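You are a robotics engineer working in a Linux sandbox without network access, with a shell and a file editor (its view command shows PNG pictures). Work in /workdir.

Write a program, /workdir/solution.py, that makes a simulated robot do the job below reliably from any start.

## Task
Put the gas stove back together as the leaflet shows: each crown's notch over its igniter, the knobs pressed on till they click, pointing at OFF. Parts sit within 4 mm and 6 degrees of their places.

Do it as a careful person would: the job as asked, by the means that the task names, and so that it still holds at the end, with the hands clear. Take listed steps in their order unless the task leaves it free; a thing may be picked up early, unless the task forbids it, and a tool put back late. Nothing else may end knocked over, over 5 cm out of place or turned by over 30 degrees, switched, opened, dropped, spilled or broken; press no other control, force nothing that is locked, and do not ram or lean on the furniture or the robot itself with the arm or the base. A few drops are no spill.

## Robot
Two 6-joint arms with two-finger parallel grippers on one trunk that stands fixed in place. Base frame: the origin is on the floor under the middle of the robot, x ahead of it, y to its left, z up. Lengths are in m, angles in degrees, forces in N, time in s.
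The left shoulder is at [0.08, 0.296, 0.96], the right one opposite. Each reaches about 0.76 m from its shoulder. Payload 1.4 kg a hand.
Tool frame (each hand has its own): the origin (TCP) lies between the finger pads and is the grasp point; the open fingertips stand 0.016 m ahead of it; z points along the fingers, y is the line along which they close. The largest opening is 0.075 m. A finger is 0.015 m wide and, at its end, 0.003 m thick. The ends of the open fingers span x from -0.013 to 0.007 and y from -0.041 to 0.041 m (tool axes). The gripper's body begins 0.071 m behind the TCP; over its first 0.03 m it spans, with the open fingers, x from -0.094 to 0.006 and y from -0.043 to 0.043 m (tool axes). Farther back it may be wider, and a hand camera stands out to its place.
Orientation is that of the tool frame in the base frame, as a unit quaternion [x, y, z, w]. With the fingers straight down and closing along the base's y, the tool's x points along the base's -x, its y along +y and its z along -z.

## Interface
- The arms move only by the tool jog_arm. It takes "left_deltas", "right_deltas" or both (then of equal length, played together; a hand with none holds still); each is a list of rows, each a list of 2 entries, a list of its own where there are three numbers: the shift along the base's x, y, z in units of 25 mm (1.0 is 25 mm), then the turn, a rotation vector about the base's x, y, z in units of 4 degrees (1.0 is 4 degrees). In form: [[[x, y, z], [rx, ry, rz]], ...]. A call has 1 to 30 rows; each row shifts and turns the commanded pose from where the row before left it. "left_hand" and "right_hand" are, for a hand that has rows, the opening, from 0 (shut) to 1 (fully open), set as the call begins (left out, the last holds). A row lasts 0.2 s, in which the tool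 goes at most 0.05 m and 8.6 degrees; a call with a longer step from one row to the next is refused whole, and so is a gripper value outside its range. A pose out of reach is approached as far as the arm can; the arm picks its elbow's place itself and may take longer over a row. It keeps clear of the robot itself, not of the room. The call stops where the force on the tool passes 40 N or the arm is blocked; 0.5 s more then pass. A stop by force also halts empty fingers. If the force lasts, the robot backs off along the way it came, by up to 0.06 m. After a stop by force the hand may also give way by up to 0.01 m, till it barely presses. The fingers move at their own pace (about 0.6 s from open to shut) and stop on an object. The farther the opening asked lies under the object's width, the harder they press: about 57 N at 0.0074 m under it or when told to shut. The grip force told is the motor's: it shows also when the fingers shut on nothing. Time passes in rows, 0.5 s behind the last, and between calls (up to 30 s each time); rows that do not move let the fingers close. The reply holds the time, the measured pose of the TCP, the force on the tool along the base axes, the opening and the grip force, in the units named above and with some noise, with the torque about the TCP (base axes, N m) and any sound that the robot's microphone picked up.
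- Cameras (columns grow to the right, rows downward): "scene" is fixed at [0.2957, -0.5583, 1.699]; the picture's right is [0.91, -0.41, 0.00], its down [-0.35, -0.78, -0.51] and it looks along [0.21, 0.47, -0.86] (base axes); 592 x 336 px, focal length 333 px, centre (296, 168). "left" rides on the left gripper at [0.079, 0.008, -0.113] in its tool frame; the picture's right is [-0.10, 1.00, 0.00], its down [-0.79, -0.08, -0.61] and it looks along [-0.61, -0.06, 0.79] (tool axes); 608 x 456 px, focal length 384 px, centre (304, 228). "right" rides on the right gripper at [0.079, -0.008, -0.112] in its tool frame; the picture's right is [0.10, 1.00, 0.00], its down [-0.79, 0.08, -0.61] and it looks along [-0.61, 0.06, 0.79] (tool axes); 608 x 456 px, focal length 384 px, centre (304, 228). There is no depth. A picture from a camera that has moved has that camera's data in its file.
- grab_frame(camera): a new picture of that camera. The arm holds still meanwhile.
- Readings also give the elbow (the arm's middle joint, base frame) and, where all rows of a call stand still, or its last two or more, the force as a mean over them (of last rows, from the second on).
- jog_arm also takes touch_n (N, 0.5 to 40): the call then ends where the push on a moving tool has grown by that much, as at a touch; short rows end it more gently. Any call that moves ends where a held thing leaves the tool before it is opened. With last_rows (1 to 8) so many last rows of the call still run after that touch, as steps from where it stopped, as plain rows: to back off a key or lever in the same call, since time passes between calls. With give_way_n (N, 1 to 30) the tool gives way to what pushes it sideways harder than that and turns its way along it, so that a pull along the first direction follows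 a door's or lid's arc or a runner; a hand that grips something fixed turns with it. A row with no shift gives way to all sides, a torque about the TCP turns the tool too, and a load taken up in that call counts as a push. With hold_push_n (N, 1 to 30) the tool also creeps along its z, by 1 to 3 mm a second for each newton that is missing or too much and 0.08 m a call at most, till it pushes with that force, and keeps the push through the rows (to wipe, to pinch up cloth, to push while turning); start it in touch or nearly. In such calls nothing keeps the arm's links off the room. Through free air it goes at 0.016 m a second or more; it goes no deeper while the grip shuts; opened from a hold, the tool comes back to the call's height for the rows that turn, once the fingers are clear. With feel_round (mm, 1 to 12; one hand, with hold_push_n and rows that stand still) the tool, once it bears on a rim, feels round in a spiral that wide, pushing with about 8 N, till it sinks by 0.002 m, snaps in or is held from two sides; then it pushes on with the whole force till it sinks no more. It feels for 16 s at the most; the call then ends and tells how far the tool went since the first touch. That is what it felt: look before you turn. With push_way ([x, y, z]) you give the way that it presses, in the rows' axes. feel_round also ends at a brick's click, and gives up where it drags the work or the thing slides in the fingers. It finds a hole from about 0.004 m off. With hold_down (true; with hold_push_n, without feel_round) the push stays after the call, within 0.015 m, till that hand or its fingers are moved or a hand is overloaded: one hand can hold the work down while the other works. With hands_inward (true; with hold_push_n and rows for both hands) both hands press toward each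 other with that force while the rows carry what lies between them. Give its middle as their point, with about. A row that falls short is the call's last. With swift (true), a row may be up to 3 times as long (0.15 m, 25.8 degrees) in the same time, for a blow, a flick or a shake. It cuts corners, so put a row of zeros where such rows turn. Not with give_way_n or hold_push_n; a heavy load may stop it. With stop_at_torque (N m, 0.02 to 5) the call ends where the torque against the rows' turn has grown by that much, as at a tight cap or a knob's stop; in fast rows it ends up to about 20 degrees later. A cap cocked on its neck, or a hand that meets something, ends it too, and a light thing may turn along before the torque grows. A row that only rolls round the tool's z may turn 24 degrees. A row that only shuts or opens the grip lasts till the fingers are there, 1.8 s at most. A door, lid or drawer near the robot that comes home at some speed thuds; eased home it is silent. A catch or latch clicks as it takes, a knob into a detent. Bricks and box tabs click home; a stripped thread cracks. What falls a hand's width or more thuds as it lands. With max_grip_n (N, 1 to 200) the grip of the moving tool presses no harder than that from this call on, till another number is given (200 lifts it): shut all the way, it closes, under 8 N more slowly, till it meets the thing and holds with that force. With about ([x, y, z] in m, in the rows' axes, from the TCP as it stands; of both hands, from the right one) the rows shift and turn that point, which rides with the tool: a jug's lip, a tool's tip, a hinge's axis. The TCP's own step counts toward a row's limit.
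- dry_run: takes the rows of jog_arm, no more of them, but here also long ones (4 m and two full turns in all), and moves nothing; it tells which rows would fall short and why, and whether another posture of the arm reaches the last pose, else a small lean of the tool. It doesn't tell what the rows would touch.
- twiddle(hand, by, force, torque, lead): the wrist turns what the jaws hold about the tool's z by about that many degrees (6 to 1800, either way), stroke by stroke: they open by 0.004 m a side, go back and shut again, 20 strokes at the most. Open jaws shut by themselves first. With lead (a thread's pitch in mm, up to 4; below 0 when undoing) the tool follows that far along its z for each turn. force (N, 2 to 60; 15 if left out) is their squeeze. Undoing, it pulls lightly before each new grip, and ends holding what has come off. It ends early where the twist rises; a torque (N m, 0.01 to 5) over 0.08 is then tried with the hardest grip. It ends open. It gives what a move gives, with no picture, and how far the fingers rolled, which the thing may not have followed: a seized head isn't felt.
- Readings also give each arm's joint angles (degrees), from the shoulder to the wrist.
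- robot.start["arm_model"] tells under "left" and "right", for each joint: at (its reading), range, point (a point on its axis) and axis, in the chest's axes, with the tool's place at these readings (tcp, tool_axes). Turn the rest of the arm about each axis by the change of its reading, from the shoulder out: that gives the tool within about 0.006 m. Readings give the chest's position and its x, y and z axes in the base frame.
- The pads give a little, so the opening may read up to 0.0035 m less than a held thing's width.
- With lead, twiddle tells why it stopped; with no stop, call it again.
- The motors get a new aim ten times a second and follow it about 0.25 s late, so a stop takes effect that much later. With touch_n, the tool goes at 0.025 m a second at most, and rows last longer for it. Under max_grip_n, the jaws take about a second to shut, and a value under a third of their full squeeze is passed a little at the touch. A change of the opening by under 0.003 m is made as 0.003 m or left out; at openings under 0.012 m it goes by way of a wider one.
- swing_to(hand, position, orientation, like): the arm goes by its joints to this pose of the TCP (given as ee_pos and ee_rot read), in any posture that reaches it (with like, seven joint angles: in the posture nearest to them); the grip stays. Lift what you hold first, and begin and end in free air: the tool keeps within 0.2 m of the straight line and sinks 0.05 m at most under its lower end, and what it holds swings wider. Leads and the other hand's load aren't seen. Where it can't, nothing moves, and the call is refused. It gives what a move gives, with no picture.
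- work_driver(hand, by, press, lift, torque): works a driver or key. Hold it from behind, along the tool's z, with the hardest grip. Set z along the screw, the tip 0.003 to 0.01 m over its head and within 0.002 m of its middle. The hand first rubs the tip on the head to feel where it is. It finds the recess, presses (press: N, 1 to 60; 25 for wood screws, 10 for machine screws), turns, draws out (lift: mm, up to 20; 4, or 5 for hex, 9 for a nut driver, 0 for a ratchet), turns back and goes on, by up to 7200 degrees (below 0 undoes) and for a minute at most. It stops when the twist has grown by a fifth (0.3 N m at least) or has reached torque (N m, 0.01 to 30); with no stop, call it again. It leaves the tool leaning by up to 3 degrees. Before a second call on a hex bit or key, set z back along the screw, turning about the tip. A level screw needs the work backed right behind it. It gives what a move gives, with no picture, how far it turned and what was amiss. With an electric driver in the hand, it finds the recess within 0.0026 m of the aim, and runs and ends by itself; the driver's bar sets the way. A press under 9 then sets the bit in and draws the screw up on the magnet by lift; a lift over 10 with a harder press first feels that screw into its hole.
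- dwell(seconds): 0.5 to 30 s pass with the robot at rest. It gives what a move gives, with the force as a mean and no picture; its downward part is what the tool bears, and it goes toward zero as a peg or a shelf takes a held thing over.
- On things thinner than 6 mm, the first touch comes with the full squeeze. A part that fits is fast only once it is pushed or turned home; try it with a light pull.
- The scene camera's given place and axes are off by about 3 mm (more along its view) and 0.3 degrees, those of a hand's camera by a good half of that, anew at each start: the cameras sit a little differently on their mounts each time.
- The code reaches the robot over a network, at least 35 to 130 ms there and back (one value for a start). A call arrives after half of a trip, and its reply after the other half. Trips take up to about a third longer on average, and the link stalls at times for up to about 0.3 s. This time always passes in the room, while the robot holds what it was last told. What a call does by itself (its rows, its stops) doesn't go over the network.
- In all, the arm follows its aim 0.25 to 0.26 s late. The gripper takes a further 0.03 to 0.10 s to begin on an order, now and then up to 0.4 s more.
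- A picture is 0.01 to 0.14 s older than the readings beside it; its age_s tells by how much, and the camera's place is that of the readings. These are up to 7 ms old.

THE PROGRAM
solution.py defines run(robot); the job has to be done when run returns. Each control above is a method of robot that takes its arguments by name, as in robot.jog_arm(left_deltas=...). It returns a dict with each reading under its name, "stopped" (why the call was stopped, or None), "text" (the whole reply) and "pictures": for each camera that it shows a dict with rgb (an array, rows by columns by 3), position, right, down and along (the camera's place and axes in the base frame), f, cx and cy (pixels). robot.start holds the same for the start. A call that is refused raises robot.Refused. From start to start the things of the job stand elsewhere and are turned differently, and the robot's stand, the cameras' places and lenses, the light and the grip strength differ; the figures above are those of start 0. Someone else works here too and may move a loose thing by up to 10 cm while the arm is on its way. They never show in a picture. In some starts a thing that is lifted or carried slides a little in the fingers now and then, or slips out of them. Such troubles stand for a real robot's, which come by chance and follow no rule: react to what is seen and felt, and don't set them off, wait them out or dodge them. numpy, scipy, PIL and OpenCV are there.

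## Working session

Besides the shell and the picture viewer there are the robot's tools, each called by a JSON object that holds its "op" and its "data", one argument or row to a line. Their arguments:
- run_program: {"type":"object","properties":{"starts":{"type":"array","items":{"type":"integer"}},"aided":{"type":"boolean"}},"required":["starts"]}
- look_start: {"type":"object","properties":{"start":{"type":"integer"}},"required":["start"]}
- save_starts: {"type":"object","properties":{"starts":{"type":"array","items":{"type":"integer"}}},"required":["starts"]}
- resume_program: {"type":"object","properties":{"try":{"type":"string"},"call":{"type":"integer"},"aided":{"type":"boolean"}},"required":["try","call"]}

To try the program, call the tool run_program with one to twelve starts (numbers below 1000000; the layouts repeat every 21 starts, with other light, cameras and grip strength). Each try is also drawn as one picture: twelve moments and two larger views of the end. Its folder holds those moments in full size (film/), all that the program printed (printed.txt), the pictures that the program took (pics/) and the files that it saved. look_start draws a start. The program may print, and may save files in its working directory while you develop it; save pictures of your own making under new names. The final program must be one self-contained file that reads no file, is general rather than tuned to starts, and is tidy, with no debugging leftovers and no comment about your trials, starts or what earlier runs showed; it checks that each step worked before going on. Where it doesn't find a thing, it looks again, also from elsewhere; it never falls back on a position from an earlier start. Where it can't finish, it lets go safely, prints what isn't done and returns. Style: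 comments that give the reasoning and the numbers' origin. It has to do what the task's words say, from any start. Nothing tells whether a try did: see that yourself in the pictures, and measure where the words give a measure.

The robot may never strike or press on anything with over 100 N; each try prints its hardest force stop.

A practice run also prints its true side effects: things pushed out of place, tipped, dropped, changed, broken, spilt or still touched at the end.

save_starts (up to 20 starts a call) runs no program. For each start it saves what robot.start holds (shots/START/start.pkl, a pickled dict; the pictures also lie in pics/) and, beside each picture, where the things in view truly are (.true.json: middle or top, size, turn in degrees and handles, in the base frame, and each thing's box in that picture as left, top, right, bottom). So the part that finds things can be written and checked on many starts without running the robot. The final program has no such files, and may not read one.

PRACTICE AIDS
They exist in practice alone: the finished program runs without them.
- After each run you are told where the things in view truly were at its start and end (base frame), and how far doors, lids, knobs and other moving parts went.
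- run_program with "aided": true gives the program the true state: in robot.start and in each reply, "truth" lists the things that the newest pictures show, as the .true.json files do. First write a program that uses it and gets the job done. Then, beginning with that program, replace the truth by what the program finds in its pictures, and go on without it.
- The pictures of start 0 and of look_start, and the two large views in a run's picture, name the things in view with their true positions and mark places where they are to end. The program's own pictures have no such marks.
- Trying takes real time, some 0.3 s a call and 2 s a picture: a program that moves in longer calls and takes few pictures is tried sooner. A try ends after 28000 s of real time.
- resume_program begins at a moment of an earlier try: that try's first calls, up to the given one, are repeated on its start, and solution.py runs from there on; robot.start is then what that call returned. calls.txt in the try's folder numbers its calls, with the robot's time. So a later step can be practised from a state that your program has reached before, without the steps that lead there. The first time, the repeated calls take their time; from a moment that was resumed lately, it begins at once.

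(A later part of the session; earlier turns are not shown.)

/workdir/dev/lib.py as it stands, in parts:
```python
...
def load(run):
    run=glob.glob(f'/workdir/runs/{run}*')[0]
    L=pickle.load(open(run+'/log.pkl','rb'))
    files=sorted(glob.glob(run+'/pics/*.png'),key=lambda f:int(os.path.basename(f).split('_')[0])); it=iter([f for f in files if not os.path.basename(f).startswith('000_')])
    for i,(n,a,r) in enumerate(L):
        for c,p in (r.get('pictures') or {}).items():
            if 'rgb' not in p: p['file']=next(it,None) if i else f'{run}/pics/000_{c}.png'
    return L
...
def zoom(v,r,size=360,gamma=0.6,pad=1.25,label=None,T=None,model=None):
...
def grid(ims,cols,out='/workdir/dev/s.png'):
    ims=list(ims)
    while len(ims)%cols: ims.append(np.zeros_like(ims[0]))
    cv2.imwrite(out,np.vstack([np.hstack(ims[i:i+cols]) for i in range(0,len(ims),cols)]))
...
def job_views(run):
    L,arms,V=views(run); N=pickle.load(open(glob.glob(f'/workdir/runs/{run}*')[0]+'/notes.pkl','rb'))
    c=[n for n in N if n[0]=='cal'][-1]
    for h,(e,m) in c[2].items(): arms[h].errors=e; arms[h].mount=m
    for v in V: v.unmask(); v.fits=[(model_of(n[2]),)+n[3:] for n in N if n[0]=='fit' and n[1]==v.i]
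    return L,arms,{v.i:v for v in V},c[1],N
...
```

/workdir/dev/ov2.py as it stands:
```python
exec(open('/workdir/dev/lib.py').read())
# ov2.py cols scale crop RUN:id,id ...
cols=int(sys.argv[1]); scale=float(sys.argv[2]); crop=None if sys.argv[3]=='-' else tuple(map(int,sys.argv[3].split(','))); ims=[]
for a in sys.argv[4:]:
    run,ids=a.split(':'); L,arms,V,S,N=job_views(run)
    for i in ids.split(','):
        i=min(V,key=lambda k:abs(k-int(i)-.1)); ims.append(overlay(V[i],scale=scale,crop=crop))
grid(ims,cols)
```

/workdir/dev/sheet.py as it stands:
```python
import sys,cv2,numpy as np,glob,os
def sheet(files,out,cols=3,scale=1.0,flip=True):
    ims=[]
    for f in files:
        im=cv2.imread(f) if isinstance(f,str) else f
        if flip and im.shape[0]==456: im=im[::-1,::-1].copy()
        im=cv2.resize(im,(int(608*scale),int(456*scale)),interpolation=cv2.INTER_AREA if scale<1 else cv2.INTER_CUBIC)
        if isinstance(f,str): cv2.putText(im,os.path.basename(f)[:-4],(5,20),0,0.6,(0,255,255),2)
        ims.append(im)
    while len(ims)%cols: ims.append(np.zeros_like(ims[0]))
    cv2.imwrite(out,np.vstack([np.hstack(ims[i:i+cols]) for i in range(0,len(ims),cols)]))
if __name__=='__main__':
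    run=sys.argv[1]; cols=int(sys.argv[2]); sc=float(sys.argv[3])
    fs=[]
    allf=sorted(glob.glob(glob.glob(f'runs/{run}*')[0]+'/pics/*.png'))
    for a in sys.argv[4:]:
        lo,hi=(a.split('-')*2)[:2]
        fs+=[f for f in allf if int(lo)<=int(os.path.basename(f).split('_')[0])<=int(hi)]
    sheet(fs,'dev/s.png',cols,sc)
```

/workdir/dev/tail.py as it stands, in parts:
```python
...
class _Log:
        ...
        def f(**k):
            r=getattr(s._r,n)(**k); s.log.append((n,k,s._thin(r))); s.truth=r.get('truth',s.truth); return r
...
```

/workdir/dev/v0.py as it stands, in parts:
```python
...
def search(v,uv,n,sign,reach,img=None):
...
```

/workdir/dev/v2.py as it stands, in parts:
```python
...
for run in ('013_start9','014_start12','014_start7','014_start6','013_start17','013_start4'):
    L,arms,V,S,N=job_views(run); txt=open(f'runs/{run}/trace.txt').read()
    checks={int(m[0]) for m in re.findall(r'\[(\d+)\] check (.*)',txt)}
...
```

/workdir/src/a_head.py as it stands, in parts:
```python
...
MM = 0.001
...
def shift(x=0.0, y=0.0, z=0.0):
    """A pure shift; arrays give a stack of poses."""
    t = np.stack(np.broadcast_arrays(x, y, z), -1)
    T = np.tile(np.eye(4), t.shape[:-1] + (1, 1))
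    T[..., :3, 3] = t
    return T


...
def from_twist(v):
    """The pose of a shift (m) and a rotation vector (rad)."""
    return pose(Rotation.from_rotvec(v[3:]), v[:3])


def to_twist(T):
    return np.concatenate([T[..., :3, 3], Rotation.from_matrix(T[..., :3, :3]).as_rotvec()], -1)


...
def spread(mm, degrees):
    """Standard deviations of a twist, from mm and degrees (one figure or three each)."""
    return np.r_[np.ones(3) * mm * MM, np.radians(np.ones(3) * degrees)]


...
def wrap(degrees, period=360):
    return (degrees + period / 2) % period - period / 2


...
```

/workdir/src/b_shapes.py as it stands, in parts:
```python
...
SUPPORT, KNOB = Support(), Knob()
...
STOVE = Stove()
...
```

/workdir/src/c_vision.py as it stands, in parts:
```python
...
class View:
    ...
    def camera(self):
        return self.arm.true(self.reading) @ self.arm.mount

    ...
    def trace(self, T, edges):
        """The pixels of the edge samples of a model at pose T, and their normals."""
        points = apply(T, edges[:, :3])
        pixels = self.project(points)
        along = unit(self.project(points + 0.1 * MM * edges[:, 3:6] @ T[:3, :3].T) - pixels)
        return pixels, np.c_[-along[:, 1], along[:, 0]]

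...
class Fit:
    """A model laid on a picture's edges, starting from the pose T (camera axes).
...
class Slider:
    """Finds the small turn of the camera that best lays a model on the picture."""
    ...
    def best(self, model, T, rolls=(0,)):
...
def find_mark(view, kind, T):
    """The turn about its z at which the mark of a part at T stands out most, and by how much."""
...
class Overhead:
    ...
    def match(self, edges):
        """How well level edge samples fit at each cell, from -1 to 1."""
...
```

```bash
cd /workdir; cat > dev/w1.py <<'E'
exec(open('/workdir/dev/lib.py').read())
L=load(sys.argv[1])
for i in range(int(sys.argv[2]),int(sys.argv[3])):
    n,a,r=L[i]; h='right' if 'right_deltas' in a else 'left'
    print(i,n,{k:(v if 'deltas' not in k else len(v)) for k,v in a.items()},r.get(h+'_ee_pos'),r.get(h+'_force'),r.get(h+'_finger_gap'),r.get('stopped'))
print(L[int(sys.argv[4])][2]['text'])
E
python3 dev/w1.py 017_start8 640 650 646; python3 dev/ov2.py 3 0.8 - 017_start8:631,640,649
```

```text
640 grab_frame {'camera': 'right'} None None None None
641 jog_arm {'right_deltas': 4} [0.4697, 0.2279, 0.818] [-2.5, -1.6, 0.0] 0.0243 None
642 jog_arm {'right_deltas': 4} [0.471, 0.2276, 0.816] [-0.1, 1.2, 0.5] 0.0243 None
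643 jog_arm {'right_deltas': 4} [0.4703, 0.2281, 0.816] [1.0, 0.3, -0.4] 0.0243 None
644 jog_arm {'right_deltas': 4} [0.4727, 0.2263, 0.8151] [-1.9, -2.4, 0.4] 0.0243 None
645 jog_arm {'right_deltas': 4} [0.4721, 0.2269, 0.8153] [-0.8, -0.9, 0.6] 0.0243 None
646 jog_arm {'right_deltas': 4, 'right_hand': 0.0} [0.4718, 0.2273, 0.8157] [0.9, 0.7, -0.5] 0.0073 stopped in row 1 (right hand): the force on the tool passed its limit at 40 N (the readings are from after the stop); the commanded pose is now the measured one
647 jog_arm {'right_deltas': 5} [0.4736, 0.2285, 0.8197] [2.7, 1.4, -3.8] 0.0056 None
648 jog_arm {'right_deltas': 6} [0.473, 0.2282, 0.8423] [0.9, -0.6, -3.6] 0.0056 None
649 grab_frame {'camera': 'right'} None None None None
t: 1019.7
left_ee_pos: [0.2517, 0.4553, 0.9763]
left_ee_rot: [-0.264, 0.964, -0.001, -0.015]
left_force: [-0.6, 0.3, 0.4]
left_mean force: [-0.22, -0.05, 0.26]
left_ft_torque: [-0.01, -0.03, -0.01]
left_finger_gap: 0.075
left_grasp_force: 0.0
left_joint angles: [-37.5, 5.5, 0.0, 100.0, 76.2, 90.5, -6.9]
left_elbow: [0.096, 0.328, 1.223]
right_ee_pos: [0.4718, 0.2273, 0.8157]
right_ee_rot: [-0.444, 0.757, 0.24, 0.414]
right_force: [0.9, 0.7, -0.5]
right_mean force: [0.26, 0.56, 0.84]
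right_ft_torque: [0.11, -0.01, 0.01]
right_finger_gap: 0.0073
right_grasp_force: 12.0
right_joint angles: [50.3, 64.2, 0.0, 60.9, -1.9, 81.4, -5.9]
right_elbow: [0.2249, -0.1019, 1.075]
right joints allow a turn about the tool's z of: [120.0, -110.0]
chest position: [-0.0001, -0.0, 0.96]
chest axes: [[1.0, 0.0, 0.0], [0.0, 1.0, 0.0], [0.0, 0.0, 1.0]]
stops so far: 1, the hardest at 40 N
stopped in row 1 (right hand): the force on the tool passed its limit at 40 N (the readings are from after the stop); the commanded pose is now the measured one
```

View /workdir/dev/s.png

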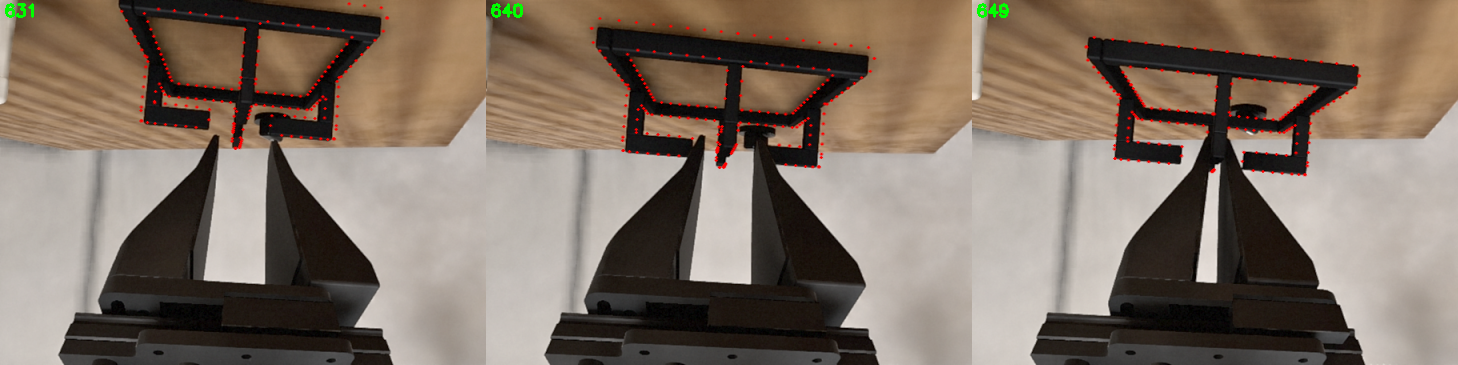

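```bash
cd /workdir; cat > dev/w2.py <<'E'
import glob,re,numpy as np
rows=[]
for d in sorted(glob.glob('runs/0[01][0-9]_*')):
    try: T=open(d+'/trace.txt').read().split('\n')
    except: continue
    for k,l in enumerate(T):
        m=re.search(r'\] pick (\w+) lean (\d+) \((\S+) (\S+) (\S+) .*q \[(.*)\]',l)
        if not m: continue
        q=[float(x) for x in m.group(6).split()]
        r=re.search(r'refit (\w+) (\S+) \((\S+) (\S+) (\S+) \| (\S+) (\S+) (\S+)\)',T[k+1])
        if not r: continue
        lows=[float(re.search(r'lower (\S+)',x).group(1)) for x in T[k+2:k+5] if ' lower ' in x]
        inward=q[0]*(1 if m.group(1)=='right' else -1)
        rows.append((inward,q[2],float(r.group(2)),np.linalg.norm([float(r.group(i)) for i in (3,4,5)]),lows[-1] if len(lows)>1 else np.nan,d[5:],l.split()[0]))
A=np.array([r[:5] for r in rows]); print(len(A))
for lo,hi in ((-90,-30),(-30,-15),(-15,0),(0,15),(15,30),(30,40),(40,50),(50,70)):
    s=A[(A[:,0]>=lo)&(A[:,0]<hi)]
    if len(s): print('inward',lo,hi,len(s),'offset',np.percentile(s[:,3],[50,90,100]).round(1),'share',np.percentile(s[:,2],[0,10,50]).round(2))
for lo,hi in ((30,42),(42,48),(48,55),(55,70),(70,180)):
    s=A[(A[:,1]>=lo)&(A[:,1]<hi)]
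    if len(s): print('elbow',lo,hi,len(s),'lower',np.nanpercentile(s[:,4],[0,10,50,90,100]).round(1))
for r in rows:
    if r[3]>8 or r[2]<0.5: print(r)
E
python3 dev/w2.py; ls runs/017_start3 runs/017_start3/film
```

```text
265
inward -90 -30 3 offset [4.5 5.3 5.5] share [0.74 0.77 0.9 ]
inward -30 -15 41 offset [2.9 6.3 6.4] share [0.14 0.72 0.83]
inward -15 0 68 offset [2.4 4.1 8.6] share [0.   0.79 0.88]
inward 0 15 40 offset [2.9 5.5 6.6] share [0.   0.78 0.85]
inward 15 30 29 offset [2.5 4.3 5.4] share [0.6  0.78 0.91]
inward 30 40 14 offset [3.1 4.4 5. ] share [0.07 0.79 0.9 ]
inward 40 50 26 offset [ 2.2  5.6 11.3] share [0.46 0.54 0.84]
inward 50 70 44 offset [7.  9.  9.9] share [0.36 0.51 0.89]
elbow 30 42 7 lower [-8.  -6.4 -1.8  1.2  4.8]
elbow 42 48 6 lower [-5.5 -5.4 -3.7 -0.2  0.6]
elbow 48 55 3 lower [-4.  -3.5 -1.4 -0.2  0.1]
elbow 55 70 45 lower [-2.7 -2.5 -0.4  0.4  0.6]
elbow 70 180 204 lower [-2.9 -1.6 -0.4  0.4  0.7]
(45.0, 118.0, 0.46, np.float64(0.0), nan, '010_start4', '[145]')
(63.0, 58.0, 0.46, np.float64(0.0), nan, '011_start18', '[82]')
(-6.0, 145.0, 0.0, np.float64(0.0), nan, '013_start4', '[224]')
(53.0, 100.0, 0.36, np.float64(0.0), nan, '013_start9', '[187]')
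(4.0, 139.0, 0.0, np.float64(0.0), nan, '013_start9', '[263]')
(38.0, 110.0, 0.07, np.float64(0.0), nan, '014_start12', '[48]')
(54.0, 85.0, 0.44, np.float64(2.3706539182259396), -1.2, '014_start12', '[260]')
(59.0, 39.0, 0.89, np.float64(8.553946457629952), -1.2, '016_start0', '[2544]')
(58.0, 39.0, 0.91, np.float64(9.049861877399014), -1.8, '016_start0', '[2838]')
(58.0, 41.0, 0.92, np.float64(9.287626176801046), 4.8, '016_start0', '[3130]')
(58.0, 41.0, 0.92, np.float64(9.90807751281751), -1.2, '016_start0', '[3153]')
(58.0, 42.0, 0.91, np.float64(9.284934033152847), -0.9, '016_start0', '[3440]')
(57.0, 42.0, 0.91, np.float64(8.944830909525344), -5.5, '016_start0', '[3737]')
(57.0, 42.0, 0.6, np.float64(8.865100112237876), -5.4, '016_start0', '[3765]')
(57.0, 42.0, 0.92, np.float64(9.376566535784834), 0.6, '016_start0', '[3793]')
(57.0, 43.0, 0.93, np.float64(8.89775252521669), -3.5, '016_start0', '[4090]')
(57.0, 45.0, 0.92, np.float64(9.02551937563706), -3.9, '016_start0', '[4383]')
(-18.0, 102.0, 0.14, np.float64(0.0), nan, '016_start10', '[104]')
(59.0, 39.0, 0.91, np.float64(8.441563836162112), -5.3, '017_start0', '[439]')
(59.0, 40.0, 0.91, np.float64(8.805112151472006), -8.0, '017_start0', '[468]')
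(59.0, 40.0, 0.91, np.float64(8.718371407550839), -2.3, '017_start0', '[494]')
(-14.0, 139.0, 0.33, np.float64(8.563877626402657), -0.2, '017_start8', '[321]')
(49.0, 57.0, 0.66, np.float64(11.304423912787417), -1.3, '017_start8', '[627]')
runs/017_start3:
calls.txt
film
film.png
log.pkl
notes.pkl
pics
printed.txt
solution.py
trace.txt

runs/017_start3/film:
00_0s.png
01_44s.png
02_106s.png
03_154s.png
04_214s.png
05_336s.png
06_463s.png
07_718s.png
08_846s.png
09_992s.png
10_1225s.png
11_1385s.png
```

```bash
cd /workdir; awk -F'[][]' '$2>=225 && $2<=440' runs/017_start8/trace.txt | cut -c1-150
```

```text
[225]   lower 0.5 calls 4 (-0.1 0.0 0.5 | -0.2 -0.1 0.1) F [ 2.5 -1.5 -1.8]
[226]   refit True 0.89 (0.5 0.2 -0.0 | 0.1 0.1 0.3)
[226]   stove 0.74 127 (-0.2 0.5 0.2 | 0.1 0.2 0.6)
[226]   aim: part off (-1.1 0.6 15.4 | -0.1 0.1 0.3)
[236]   lower -2.3 calls 10 (0.1 -0.3 -2.3 | 0.1 0.1 0.0) F [-2.9  0.2 -1.1]
[245]   lower 5.4 calls 9 (-0.5 -0.2 5.4 | -0.1 0.1 -0.2) F [ 0.1  0.  -2.5]
[246]   refit True 0.67 (-0.3 -0.5 -0.2 | -0.3 0.1 -0.3)
[246]   stove 0.67 130 (0.9 0.2 0.1 | 0.1 0.2 0.4)
[246]   aim: part off (-1.5 0.3 0.3 | -0.4 -0.2 -0.3)
[249]   rise (-2.5 1.7 26.8 | 0.3 0.8 0.1)
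[251]   stove 0.73 143 (-0.2 -0.3 -0.8 | -0.0 0.2 0.4)
[251]   refit True 0.84 (0.7 -0.1 -0.6 | 0.4 -0.1 0.0)
[251] check large cap True (-1.1 -0.6 -0.3 | -0.1 0.1 119.7) aimed (-0.8 -1.3 0.3 | -0.4 -0.3 119.7)
[251] == mount medium cap 2
[255] pick right lean 40 (435.0 -227.7 745.5 | 0.0 0.0 4.9) clarity 0.00 q [ 12.  25. 139. -24.   5.   6.]
[257]   refit True 0.81 (1.7 0.1 -4.0 | -0.1 0.1 0.0)
[265]   lower -0.2 calls 8 (0.6 0.2 -0.2 | -0.1 -0.1 0.1) F [1.1 0.6 0. ]
[266]   refit True 0.80 (-0.7 -0.2 0.6 | 0.1 -0.4 0.0)
[267]   lower 0.1 calls 1 (-0.4 -0.1 0.1 | -0.0 -0.1 0.1) F [-0.6  0.5 -0.7]
[270]   rise (-1.3 -0.9 26.9 | 0.0 0.3 0.0)
[271]   refit True 0.95 (-0.3 -0.1 -0.0 | -0.3 0.7 0.0)
[271] picked (0.1 -0.1 -0.2 | -0.3 0.8 -0.1) gap 0.0495
[271] insert q [ 7. 56. 62. 22. -1. -1.]
[273]   refit True 0.88 (-0.2 0.1 -0.2 | 0.0 0.1 0.0)
[273]   stove 0.87 119 (2.0 -0.0 -0.4 | 0.3 -0.2 -0.2)
[273]   aim: part off (2.4 3.5 27.0 | 0.3 0.0 0.1)
[276]   lower -0.9 calls 3 (-0.1 0.2 -0.9 | 0.2 0.2 -0.0) F [ 2.3  0.5 -1.8]
[277]   refit True 0.86 (0.1 -0.1 0.4 | -0.1 -0.0 -0.0)
[277]   stove 0.76 123 (1.8 0.0 0.2 | 0.3 -0.2 -0.3)
[277]   aim: part off (-1.3 0.0 13.8 | 0.2 0.2 -0.0)
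[284]   lower -2.2 calls 7 (-0.4 0.0 -2.2 | -0.1 -0.1 -0.1) F [ 2.1  0.6 -0.6]
[296]   lower 9.4 calls 12 (0.1 -0.3 9.4 | 0.0 -0.1 0.2) F [-4.9 -0.2  0.1]
[297]   refit True 0.61 (-0.4 0.3 -0.0 | 0.2 1.5 0.1)
[297]   stove 0.71 126 (0.6 -0.5 -1.0 | 0.2 -0.2 -0.3)
[297]   aim: part off (-1.2 -1.3 5.6 | 0.2 1.3 0.3)
[299]   refit True 0.85 (0.2 0.0 0.2 | -0.1 -0.1 0.0)
[299]   stove 0.78 116 (-1.5 -0.5 0.4 | 0.4 -0.2 -0.1)
[299]   aim: part off (-2.4 -1.3 15.9 | 0.0 1.3 -0.1)
[302]   lower -4.9 calls 3 (-0.3 0.1 -4.9 | -0.0 0.1 0.0) F [ 3.9  0.7 -1.2]
[303]   refit True 0.72 (0.0 -0.4 -0.3 | 0.1 -0.0 -0.2)
[303]   stove 0.73 118 (-1.5 -0.6 0.3 | 0.3 -0.2 -0.1)
[303]   aim: part off (-1.3 -0.2 10.0 | 0.1 0.0 -0.1)
[303]   lower -0.0 calls 0 (-0.1 -0.3 -0.0 | 0.1 0.0 -0.1) F [ 3.9  0.7 -1.2]
[313]   lower 9.3 calls 10 (0.6 0.2 9.3 | 0.0 -0.1 0.1) F [-2.  -0.3 -0.9]
[314]   refit True 0.53 (-0.3 0.1 -0.2 | 0.1 0.8 0.0)
[314]   refit True 0.67 (0.4 -0.7 -2.1 | -0.9 -6.6 -0.2)
[314]   stove 0.70 124 (-1.1 -0.7 -0.6 | 0.3 -0.2 -0.2)
[314]   aim: part off (-0.4 -0.0 2.8 | -0.8 -5.9 0.0)
[317]   rise (-2.7 -0.0 32.7 | 0.1 0.6 0.0)
[319]   stove 0.69 124 (0.4 -1.5 -2.1 | 0.0 -0.1 -0.5)
[319]   refit True 0.75 (-1.8 0.0 -2.5 | 0.6 6.0 0.0)
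[319] check medium cap True (0.4 -1.9 0.1 | -0.1 -0.1 100.0) aimed (0.1 -0.3 2.8 | 4.6 -5.0 99.9)
[319] == mount small cap 1
[321] pick right lean 50 (428.8 -457.8 745.5 | 0.0 0.0 9.2) clarity 0.00 q [-14.  30. 139. -32.  27.  26.]
[323]   refit True 0.33 (-2.2 3.9 -7.3 | -0.1 0.0 -0.0)
[329]   lower 0.3 calls 6 (-0.5 -0.3 0.3 | -0.0 0.1 -0.2) F [-1.2  0.   1. ]
[330]   refit False 0.24 (0.0 -0.0 0.0 | -0.0 -0.0 0.0)
[333]   lower -0.2 calls 3 (0.3 -0.0 -0.2 | -0.0 -0.1 0.2) F [0.5 0.6 1.1]
[336]   rise (-0.5 0.6 26.4 | 0.1 0.2 0.0)
[337]   refit True 0.58 (0.4 -1.8 4.8 | -3.5 -0.1 -0.0)
[337]   refit False 0.52 (0.0 0.0 0.0 | 0.0 0.0 -0.0)
[337] picked (0.3 -1.6 4.9 | -3.4 -0.0 -0.2) gap 0.0424
[337] insert q [19. 60. 58. 15. -1.  2.]
[340]   refit True 0.89 (-0.2 0.8 -0.3 | 3.3 1.0 0.1)
[340]   stove 0.76 123 (-1.6 0.6 2.1 | 0.5 0.2 -0.2)
[340]   aim: part off (-1.1 -6.5 23.9 | 1.5 3.8 -0.6)
[342]   lower -2.9 calls 2 (-0.2 -0.3 -2.9 | -0.1 0.8 -0.1) F [ 2.5  1.2 -1. ]
[343]   refit True 0.78 (-0.0 -0.1 -0.5 | -0.2 0.2 -0.0)
[343]   stove 0.76 130 (-1.6 0.3 2.8 | 0.5 0.0 -0.5)
[343]   aim: part off (-1.3 -0.3 10.7 | 0.1 0.7 0.2)
[345]   lower -0.3 calls 2 (0.6 0.0 -0.3 | -0.1 -0.1 0.2) F [ 1.4  0.1 -1.7]
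[353]   lower 11.5 calls 8 (-0.2 0.1 11.5 | 0.2 -0.4 -0.2) F [-1.1 -0.6 -2. ]
[354]   refit True 0.60 (0.4 0.2 0.0 | 0.4 -0.2 0.2)
[354]   stove 0.78 139 (-0.9 0.5 2.6 | 0.5 0.0 -0.6)
[354]   aim: part off (-1.1 1.2 6.9 | 0.4 -0.3 0.1)
[356]   refit True 0.86 (0.1 -0.1 -0.0 | -0.1 -0.2 -0.0)
[356]   stove 0.73 128 (0.4 1.3 2.5 | 0.5 0.1 -0.6)
[356]   aim: part off (-1.7 0.9 19.0 | 0.2 0.5 0.3)
[359]   lower -0.5 calls 3 (-0.6 -0.3 -0.5 | -0.1 0.2 0.2) F [ 2.2  1.6 -1.3]
[360]   refit True 0.86 (-0.0 -0.2 0.0 | -0.1 0.0 -0.1)
[360]   stove 0.77 129 (1.1 1.1 2.7 | 0.5 0.0 -0.7)
[360]   aim: part off (-1.3 0.4 14.3 | -0.0 0.1 0.3)
[369]   lower 1.4 calls 9 (-0.8 -0.1 1.4 | -0.2 0.7 0.0) F [-1.4  0.3 -0.6]
[377]   lower 11.3 calls 8 (-0.2 0.5 11.3 | -0.0 0.1 -0.1) F [ 1.8  1.1 -0.8]
[378]   refit True 0.57 (0.1 0.1 -0.2 | 0.2 0.2 0.1)
[378]   refit False 0.39 (-0.0 0.0 0.0 | -0.0 -0.0 0.0)
[378]   stove 0.74 141 (-0.7 0.9 2.3 | 0.5 0.1 -0.6)
[378]   aim: part off (-1.6 -1.2 6.5 | -0.1 0.3 -0.1)
[380]   refit True 0.92 (0.0 -0.3 0.2 | -0.3 -0.0 -0.1)
[380]   stove 0.77 125 (0.4 0.9 2.7 | 0.5 0.1 -0.6)
[380]   aim: part off (-1.2 0.3 21.1 | -0.0 0.4 0.4)
[384]   lower -0.8 calls 4 (-0.2 -0.2 -0.8 | -0.1 0.1 0.0) F [ 0.6  0.2 -1.7]
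[385]   refit True 0.84 (0.0 -0.2 -0.0 | 0.0 -0.2 -0.1)
[385]   stove 0.72 131 (0.4 0.9 2.7 | 0.5 0.0 -0.7)
[385]   aim: part off (-2.4 -0.4 14.1 | 0.2 -0.0 -0.0)
[393]   lower 3.4 calls 8 (-0.9 -0.9 3.4 | -0.2 0.4 -0.1) F [-1.5 -0.8 -1.2]
[402]   lower 11.2 calls 9 (-0.4 0.0 11.2 | -0.1 0.2 -0.0) F [-2.  -1.3 -1. ]
[403]   refit True 0.57 (0.0 -0.1 0.3 | -0.0 0.1 0.0)
[403]   refit True 0.74 (0.8 -2.8 -0.3 | -1.1 0.2 -0.3)
[403]   stove 0.75 139 (-0.5 0.6 2.3 | 0.5 0.0 -0.6)
[403]   aim: part off (0.1 -1.6 6.5 | -0.8 -0.6 -0.4)
[405]   refit True 1.00 (0.3 0.4 -0.4 | 0.5 -0.0 0.3)
[405]   stove 0.78 126 (0.7 1.3 2.4 | 0.5 0.2 -0.5)
[405]   aim: part off (-1.4 2.1 19.9 | 0.3 1.0 0.9)
[408]   lower -1.5 calls 3 (0.2 0.2 -1.5 | 0.2 0.2 0.1) F [ 2.7  1.8 -1.2]
[409]   refit True 0.91 (-0.2 -0.0 -0.1 | 0.2 -0.0 -0.2)
[409]   stove 0.75 133 (0.2 0.9 2.7 | 0.5 0.1 -0.6)
[409]   aim: part off (-0.9 0.5 13.1 | 0.4 0.3 0.0)
[411]   lower 0.5 calls 2 (-0.1 -0.2 0.5 | 0.1 -0.0 -0.1) F [ 1.5  0.8 -1.6]
[421]   lower 6.0 calls 10 (-0.5 -0.5 6.0 | -0.1 0.1 0.1) F [-3.5 -0.6 -2.4]
[422]   refit True 0.51 (0.2 -0.2 -0.4 | -1.7 -0.8 0.1)
[422]   refit True 0.62 (-0.7 1.6 0.3 | 0.0 0.2 0.2)
[422]   stove 0.76 145 (-0.7 0.5 2.4 | 0.5 0.1 -0.5)
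[422]   aim: part off (-3.1 0.2 1.1 | -0.4 -1.7 0.3)
[425]   rise (-1.7 -0.8 31.6 | -0.1 0.4 0.1)
[427]   stove 0.80 123 (-0.3 1.2 1.6 | 0.4 0.2 -0.3)
[427]   refit True 0.87 (1.3 -1.1 -1.0 | 1.7 0.7 0.0)
[427] check small cap True (-0.2 -1.6 0.2 | -0.3 0.1 170.3) aimed (0.9 -3.0 1.2 | 0.6 -2.6 170.3)
[427] == mount pan support 0
[431] pick left lean 50 (497.4 235.1 745.5 | 0.0 0.0 64.8) clarity 0.00 q [ -1.  24. 138. -30.  18.  16.]
[433]   refit True 0.85 (0.5 -1.4 -6.4 | 0.6 -0.2 0.5)
[439]   lower 0.6 calls 6 (0.0 -0.0 0.6 | -0.2 -0.0 0.1) F [ 0.5 -0.3  0.3]
[440]   refit True 0.86 (-0.3 -0.1 0.0 | 0.0 0.1 0.1)
```

View /workdir/runs/017_start3/film.png

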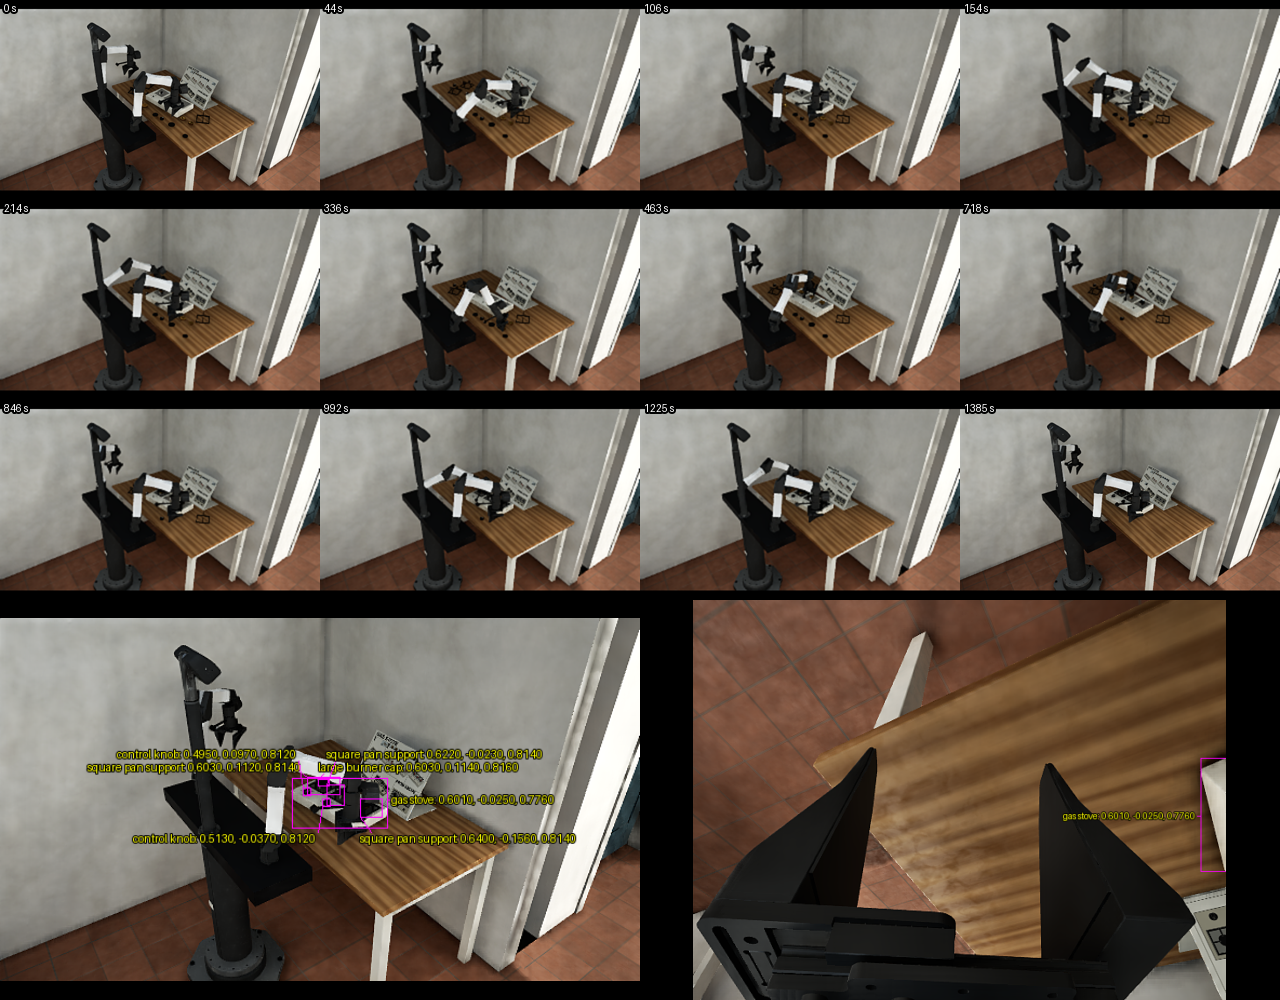

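```bash
cd /workdir; cat > dev/w3.py <<'E'
exec(open('/workdir/dev/lib.py').read())
R=[]
for run in ['017_start0','017_start10','017_start3','017_start8','016_start7','016_start6']:
    L,arms,V,S,N=job_views(run)
    for v in V.values():
        for m,T0,T,sh in v.fits:
            if m is not STOVE and m.mark is not None and sh>0.42:
                d,c=find_mark(v,m,T); e=inv(T)[:3,3]; R.append((m is KNOB,np.degrees(np.arcsin(e[2]/norm(e))),c,abs(wrap(d)),sh,run,v.i))
A=np.array([r[:5] for r in R],float)
for kn in (0,1):
    for lo,hi in ((-20,8),(8,15),(15,22),(22,30),(30,45),(45,90)):
        s=A[(A[:,0]==kn)&(A[:,1]>=lo)&(A[:,1]<hi)]
        if len(s): print('knob' if kn else 'crown',lo,hi,len(s),'right&clear',((s[:,2]>.3)&(s[:,3]<=20)).sum(),'wrong&clear',((s[:,2]>.3)&(s[:,3]>20)).sum(),'max wrong clarity',s[s[:,3]>20,2].max(initial=0).round(2))
for r in R:
    if r[2]>.25 and r[3]>20: print(r)
E
time python3 dev/w3.py
```

```text
crown 8 15 22 right&clear 18 wrong&clear 0 max wrong clarity 0.18
crown 15 22 29 right&clear 22 wrong&clear 0 max wrong clarity 0.0
crown 22 30 47 right&clear 36 wrong&clear 0 max wrong clarity 0.07
crown 30 45 33 right&clear 32 wrong&clear 0 max wrong clarity 0.0
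crown 45 90 19 right&clear 11 wrong&clear 0 max wrong clarity 0.04
knob 8 15 11 right&clear 5 wrong&clear 0 max wrong clarity 0.0
knob 15 22 2 right&clear 0 wrong&clear 1 max wrong clarity 0.61
knob 22 30 18 right&clear 9 wrong&clear 0 max wrong clarity 0.12
knob 30 45 89 right&clear 83 wrong&clear 0 max wrong clarity 0.0
knob 45 90 68 right&clear 58 wrong&clear 0 max wrong clarity 0.06
(True, np.float64(19.035556317294066), np.float32(0.6050454), np.float64(112.0), np.float64(0.6794871794871795), '017_start10', 902)
real	0m18.313s
user	0m14.577s
sys	0m2.898s
```

```bash
cd /workdir; cat > dev/w4.py <<'E'
exec(open('/workdir/dev/lib.py').read())
import re
for run in ['017_start10','017_start8']:
    L,arms,V,S,N=job_views(run)
    P=S@shift(0,-0.0757,0)
    for l in open(glob.glob(f'runs/{run}')[0]+'/trace.txt'):
        m=re.match(r'\[(\d+)\]   stove (\S+) (\d+) (.*)',l)
        if m and int(m.group(1))>850:
            v=V[int(m.group(1))]; T=[f for f in v.fits if f[0] is STOVE][0][2]
            print(run,v.i,v.arm.name,m.group(2),m.group(3),(inv(P)@v.camera@T@inv(S)@P)[:3,3].round(4)*1000,np.degrees(to_twist(inv(S)@v.camera@T)[3:]).round(1),m.group(4)=='None')
E
python3 dev/w4.py | head -70
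```

```text
017_start10 868 left 0.94 36 [ 1.1 -1.6  2.5] [ 0.  -0.1  0.4] False
017_start10 872 left 1.00 28 [ 1.3 -1.4  3.2] [ 0.  -0.1  0.3] True
017_start10 890 left 0.58 19 [-0.6 -0.7 -0.7] [0.  0.  0.5] True
017_start10 900 left 0.83 29 [0.5 0.8 1.6] [-0.1 -0.3  0.2] True
017_start10 902 left 0.80 44 [ 0.6 -0.3  0.6] [ 0.3 -0.   0.1] False
017_start10 904 left 0.42 24 [ 0.9 -1.4 -1.1] [-0.1 -0.  -0. ] True
017_start10 927 right 0.83 35 [0.2 0.5 0.9] [-0.   0.2 -0.2] False
017_start10 933 right 0.89 35 [0.4 0.7 1. ] [-0.2  0.2 -0.2] False
017_start10 951 right 1.00 16 [0.2 1.4 0.2] [ 0.1  0.2 -0.3] True
017_start10 962 right 1.00 28 [-0.5  1.3  0.4] [ 0.2  0.4 -0.2] True
017_start10 964 right 0.96 27 [-0.9  1.   0.9] [0.1 0.5 0.1] True
017_start10 966 right 0.78 23 [-1.5 -1.3  2. ] [-0.5  0.1  0.1] True
017_start10 988 right 0.83 30 [-0.2  0.4  1.2] [-0.   0.3 -0.1] True
017_start10 997 right 0.87 31 [-0.6  0.5  0.8] [-0.   0.2 -0.1] False
017_start10 1016 right 0.94 18 [-0.8  0.8  0.2] [ 0.   0.2 -0.1] True
017_start10 1027 right 1.00 31 [-0.7  1.3  0.1] [ 0.1  0.4 -0.1] False
017_start8 853 right 0.95 60 [ 1.3 -0.8 -1.1] [-0.2 -0.1 -0. ] False
017_start8 860 right 0.90 51 [ 0.3 -1.6 -0.9] [-0.2 -0.   0.1] False
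017_start8 874 right 0.84 44 [-0.2 -0.5 -2.3] [ 0.1 -0.2  0. ] False
017_start8 885 right 0.84 56 [ 0.3 -0.5 -1. ] [-0.1 -0.1  0.1] False
017_start8 940 right 0.69 32 [-1.9  1.6  3. ] [ 0.3  0.3 -0. ] False
017_start8 949 right 0.82 28 [-1.1  1.3  1.5] [ 0.2  0.3 -0. ] True
017_start8 963 right 0.84 19 [-0.6  1.9  1.2] [ 0.4  0.3 -0.2] True
017_start8 974 right 0.95 21 [-0.9  3.8  2.5] [ 0.2  0.4 -0.1] True
017_start8 976 right 1.00 24 [-1.2  1.9  1.4] [ 0.2  0.5 -0.2] True
017_start8 978 right 0.69 13 [1.1 1.2 2. ] [0.1 0.3 0.1] True
017_start8 1000 right 0.89 28 [-0.4  0.9  2.3] [ 0.2  0.2 -0.1] True
017_start8 1007 right 0.79 24 [1.  1.2 1.9] [ 0.2  0.2 -0.3] True
017_start8 1022 right 0.89 18 [-0.7  0.6  1.2] [ 0.2  0.2 -0.2] True
017_start8 1034 right 0.96 23 [-1.   4.   2.6] [ 0.2  0.4 -0.2] True
017_start8 1036 right 0.93 27 [-1.5  1.4  1.1] [ 0.2  0.5 -0.1] True
017_start8 1038 right 0.56 16 [0.6 0.2 2.4] [-0.1  0.3  0.2] True
017_start8 1063 right 0.79 33 [-0.5  0.3  1.8] [ 0.1  0.2 -0.2] False
017_start8 1069 right 0.87 23 [0.3 1.3 1.9] [ 0.2  0.2 -0.2] True
017_start8 1082 right 0.88 16 [-0.5  1.5  1.3] [ 0.3  0.3 -0.3] True
017_start8 1093 right 0.96 23 [-1.   4.3  2.7] [ 0.3  0.5 -0.1] True
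017_start8 1095 right 0.96 24 [-0.8  2.   2.1] [ 0.1  0.4 -0.1] True
017_start8 1097 right 0.00 0 [0.9 1.  1.8] [0.1 0.3 0.2] True
017_start8 1122 right 0.93 27 [-0.4  0.8  1.6] [ 0.2  0.2 -0.2] True
017_start8 1135 right 0.81 26 [-0.2  0.6  1.7] [ 0.1  0.2 -0.2] True
017_start8 1151 right 0.90 20 [0.  1.4 0.7] [ 0.3  0.3 -0.3] True
017_start8 1163 right 0.96 23 [-1.   4.8  2.7] [ 0.2  0.5 -0.1] True
017_start8 1165 right 1.00 22 [-1.3  1.7  1.6] [ 0.2  0.5 -0.1] True
017_start8 1167 right 0.41 17 [1.1 1.7 1.1] [0.1 0.1 0.2] True
017_start8 1194 right 0.89 27 [-0.2  0.7  1.8] [ 0.1  0.2 -0.1] True
017_start8 1202 right 0.78 23 [0.6 1.3 1.9] [ 0.2  0.2 -0.2] True
017_start8 1219 right 0.78 18 [-1.   1.2  0.9] [ 0.3  0.3 -0.2] True
017_start8 1231 right 1.00 23 [-0.9  4.3  2.1] [ 0.2  0.4 -0.2] True
017_start8 1233 right 0.96 26 [-1.2  1.9  1.3] [ 0.1  0.5 -0.1] True
017_start8 1235 right 0.00 0 [0.9 0.8 2.1] [0.1 0.3 0.2] True
017_start8 1258 right 0.93 27 [-0.7  0.7  2. ] [ 0.2  0.2 -0.1] True
017_start8 1265 right 0.75 24 [0. 1. 2.] [ 0.2  0.2 -0.3] True
017_start8 1283 right 0.82 17 [-0.4  1.2  1.2] [ 0.2  0.3 -0.2] True
017_start8 1295 right 0.96 23 [-0.9  4.1  2.6] [ 0.2  0.4 -0.1] True
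017_start8 1297 right 0.96 24 [-1.2  1.7  1.4] [ 0.2  0.5 -0.1] True
017_start8 1299 right 0.60 15 [-0.9  1.5  1.4] [ 0.1 -0.   0.1] True
```

```bash
cd /workdir; cat > dev/w5.py <<'E'
exec(open('/workdir/dev/lib.py').read())
import re
for run in ['017_start8','014_start12','011_start18','013_start9','010_start4','016_start10','017_start0','017_start3','016_start7']:
    try: L,arms,V,S,N=job_views(run)
    except Exception as e: print(run,e); continue
    T=open(f'runs/{run}/trace.txt').read().split('\n'); k0=0
    for k,l in enumerate(T):
        if '] pick ' in l and 'refit' in T[k+1]:
            i=int(T[k+1][1:T[k+1].index(']')])
            if i>1100: break
            v=V[i]; m,T0,T1,sh=v.fits[0]
            if sh>0.75: continue
            sl=Slider(v,30); out=[]
            for sig,re_ in ((spread((3.5,3.5,3),(.5,.5,3)),(6,4,2.5,2)),(spread((3.5,3.5,3),(.5,.5,3)),(12,8,6,4,2.5,2)),(spread(5,(1.5,1.5,3)),(6,4,2.5,2)),(spread(5,(1.5,1.5,3)),(12,8,6,4,2.5,2))):
                f=max([Fit(v,m,T0,sig,re_,st) for st in (T0,sl.best(m,T0)[1])],key=lambda f:f.share)
                d=to_twist(inv(T0)@f.T); out.append('%.2f (%.0f %.0f %.0f|%.1f %.1f)'%(f.share,*d[:3]*1000,*np.degrees(d[3:5])))
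            print(run,i,m.name,'%.2f'%sh,*out,sep='  ')
E
python3 dev/w5.py
```

```text
017_start8  204  large cap  0.64  0.64 (-1 -5 1|0.1 -0.1)  0.66 (-1 -5 1|0.1 -0.1)  0.64 (-1 -6 1|-0.3 -0.3)  0.62 (-1 -6 1|-0.3 -0.3)
017_start8  323  small cap  0.33  0.33 (-2 4 -7|-0.1 0.0)  0.35 (-1 4 -7|-0.1 -0.0)  0.24 (1 1 -1|-0.6 0.6)  0.38 (4 -5 -2|0.7 1.8)
017_start8  631  pan support  0.66  0.66 (4 -2 11|0.4 -2.4)  0.66 (4 -2 11|0.4 -2.4)  0.62 (4 -2 10|0.3 -2.7)  0.62 (4 -2 10|0.3 -2.7)
014_start12  52  large crown  0.07  0.07 (5 4 3|-0.2 0.0)  0.07 (5 4 3|-0.2 0.0)  0.08 (5 4 3|-0.9 -0.6)  0.09 (5 1 3|0.2 -0.6)
014_start12  264  large cap  0.44  0.44 (-2 1 0|-0.2 -0.0)  0.55 (-1 -4 2|-0.1 -0.1)  0.34 (-2 -1 -1|-0.9 0.4)  0.74 (-1 -6 1|-1.5 -0.7)
011_start18  53  knob  0.50  0.94 (-3 3 5|0.2 0.2)  0.94 (-3 3 5|0.2 0.2)  0.94 (-3 3 5|1.0 0.7)  0.94 (-3 3 5|1.0 0.7)
011_start18  61  knob  0.50  0.94 (-3 3 5|0.3 0.2)  0.94 (-3 3 5|0.3 0.2)  0.95 (-3 3 5|1.1 0.7)  0.95 (-3 3 5|1.1 0.7)
011_start18  69  knob  0.54  0.94 (-3 3 5|0.3 0.2)  0.94 (-3 3 5|0.3 0.2)  0.94 (-3 3 5|1.0 0.7)  0.94 (-3 3 5|1.0 0.7)
011_start18  86  knob  0.46  0.94 (-2 2 6|0.3 0.2)  0.94 (-2 2 6|0.2 0.2)  0.94 (-2 2 6|0.9 0.7)  0.94 (-2 2 6|0.9 0.7)
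013_start9  173  large cap  0.70  0.70 (1 1 2|-0.4 -0.0)  0.71 (1 1 2|-0.4 -0.0)  0.71 (1 1 2|-1.2 -0.2)  0.71 (3 -1 1|-1.8 -0.8)
013_start9  191  large cap  0.36  0.56 (1 2 2|-0.2 0.1)  0.61 (3 1 2|-0.2 -0.1)  0.32 (-0 3 2|-1.3 -1.3)  0.64 (4 -1 1|-1.8 -0.5)
013_start9  201  large cap  0.64  0.62 (-0 3 2|-0.2 -0.0)  0.62 (2 0 2|-0.2 -0.2)  0.61 (-0 3 2|-0.8 -0.7)  0.62 (2 -1 1|-1.3 0.1)
013_start9  265  medium cap  0.00  0.00 (0 0 -0|0.0 0.0)  0.00 (0 -0 -0|0.0 0.0)  0.04 (5 -9 11|-0.2 -0.1)  0.02 (4 2 8|0.1 -0.2)
013_start9  273  medium cap  0.71  0.74 (2 0 -2|-0.0 -0.1)  0.74 (2 0 -2|-0.0 -0.1)  0.80 (2 0 -2|-0.2 -0.6)  0.80 (2 0 -2|-0.2 -0.6)
010_start4  148  large cap  0.46  0.79 (-3 -4 -1|-0.3 -0.2)  0.79 (-3 -4 -1|-0.3 -0.2)  0.82 (-3 -5 -1|-0.6 -0.6)  0.82 (-3 -5 -1|-0.6 -0.6)
010_start4  152  large cap  0.51  0.68 (2 -0 -1|-0.3 -0.1)  0.68 (2 -0 -1|-0.3 -0.1)  0.79 (3 -1 -2|-1.0 -0.9)  0.79 (3 -1 -2|-1.0 -0.9)
010_start4  183  medium cap  0.74  0.96 (2 -0 -3|-0.2 -0.1)  0.96 (2 -0 -3|-0.2 -0.1)  0.96 (2 -0 -4|-0.6 -0.5)  0.96 (2 -0 -4|-0.6 -0.5)
016_start10  106  medium crown  0.14  0.14 (8 -4 2|-0.1 0.2)  0.20 (1 2 1|-0.2 0.0)  0.24 (9 -3 2|-0.6 1.8)  0.20 (10 -3 4|-2.7 -0.6)
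016_start10  251  large cap  0.75  0.75 (-2 -4 -0|0.2 -0.2)  0.75 (-2 -4 -0|0.2 -0.2)  0.73 (-2 -4 -0|0.2 -0.3)  0.73 (-2 -4 -0|0.2 -0.3)
016_start10  351  medium cap  0.70  0.70 (1 -1 -3|0.1 -0.1)  0.74 (1 -1 -3|0.0 -0.2)  0.59 (2 -0 -3|-1.1 1.1)  0.76 (1 -1 -3|-0.1 -0.5)
016_start10  457  small cap  0.74  0.74 (1 1 -2|-0.3 0.2)  0.74 (1 1 -2|-0.3 0.2)  0.74 (1 0 -1|-0.9 0.6)  0.74 (1 0 -1|-0.9 0.5)
017_start3  300  large cap  0.69  0.69 (-1 -0 0|-0.1 0.2)  0.71 (-1 -0 0|-0.1 0.2)  0.69 (-0 -1 0|-0.5 0.6)  0.69 (-0 -1 0|-0.5 0.6)
017_start3  397  small cap  0.74  0.74 (1 -0 -2|-0.2 0.0)  0.76 (1 -0 -2|-0.2 0.0)  0.73 (-1 -0 -1|-0.6 0.7)  0.81 (2 -0 -2|-0.3 -0.2)
016_start7  219  large cap  0.56  0.56 (1 -3 -0|-0.1 0.2)  0.56 (1 -3 -0|-0.1 0.2)  0.75 (2 -3 -1|-1.9 -0.9)  0.75 (2 -3 -1|-2.0 -0.9)
016_start7  324  small cap  0.71  0.71 (1 1 -3|-0.3 0.0)  0.73 (1 1 -3|-0.2 -0.0)  0.73 (1 1 -2|-0.5 2.7)  0.75 (2 1 -3|-0.6 -0.1)
```

```bash
cd /workdir; python3 dev/ov2.py 3 2 180,60,430,260 017_start8:323,330,337,354,378,422
```

```text
(no output)
```

View /workdir/dev/s.png

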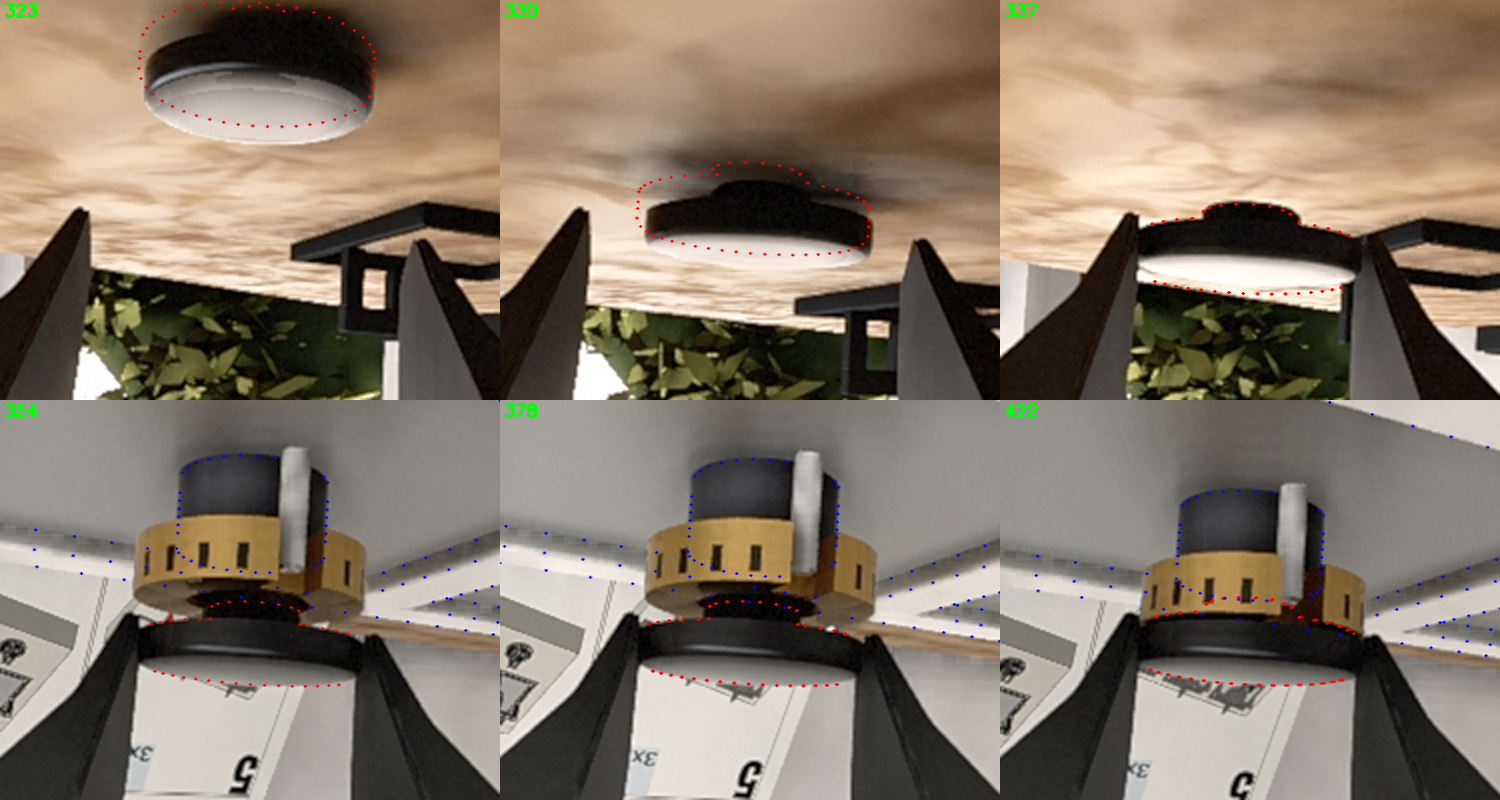

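```bash
cd /workdir; cat > dev/w6.py <<'E'
exec(open('/workdir/dev/lib.py').read())
L,arms,V,S,N=job_views('017_start8'); ims=[]
for i in (323,330):
    v=V[i]; m,T0,T1,sh=v.fits[0]; sl=Slider(v,30); sig=spread((3.5,3.5,3),(.5,.5,3))
    st=sl.best(m,T0)[1]; ims.append(zoom(v,None,T=T0,model=m,label='prior')); ims.append(zoom(v,None,T=st,model=m,label='slider'))
    F=[]
    for dz in np.arange(-8,9,2):
        for dy in (-4,0,4):
            f=Fit(v,m,T0,sig,(6,4,2.5,2),from_twist(np.r_[dy*MM,dz*MM,0,0,0,0])@T0); F.append(f)
    F.sort(key=lambda f:-f.share); print([round(f.share,2) for f in F]); print(to_twist(inv(T0)@F[0].T)*1000)
    ims.append(zoom(v,F[0],label='%.2f'%F[0].share))
grid(ims,3)
E
python3 dev/w6.py
```

```text
[np.float64(0.67), np.float64(0.67), np.float64(0.67), np.float64(0.67), np.float64(0.67), np.float64(0.29), np.float64(0.29), np.float64(0.26), np.float64(0.24), np.float64(0.22), np.float64(0.21), np.float64(0.21), np.float64(0.2), np.float64(0.2), np.float64(0.19), np.float64(0.19), np.float64(0.19), np.float64(0.17), np.float64(0.16), np.float64(0.16), np.float64(0.16), np.float64(0.16), np.float64(0.15), np.float64(0.15), np.float64(0.15), np.float64(0.13), np.float64(0.12)]
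[ 0.67374637  0.65301918 -4.63229369 -1.95524085  3.67126719 -0.00972328]
[np.float64(0.65), np.float64(0.63), np.float64(0.61), np.float64(0.61), np.float64(0.55), np.float64(0.41), np.float64(0.4), np.float64(0.35), np.float64(0.34), np.float64(0.33), np.float64(0.29), np.float64(0.27), np.float64(0.25), np.float64(0.23), np.float64(0.23), np.float64(0.22), np.float64(0.19), np.float64(0.19), np.float64(0.16), np.float64(0.16), np.float64(0.16), np.float64(0.15), np.float64(0.14), np.float64(0.13), np.float64(0.11), np.float64(0.09), np.float64(0.07)]
[ 1.31821477 -0.26680258  2.88544839 -4.77774287  5.53901487 -0.27230795]
```

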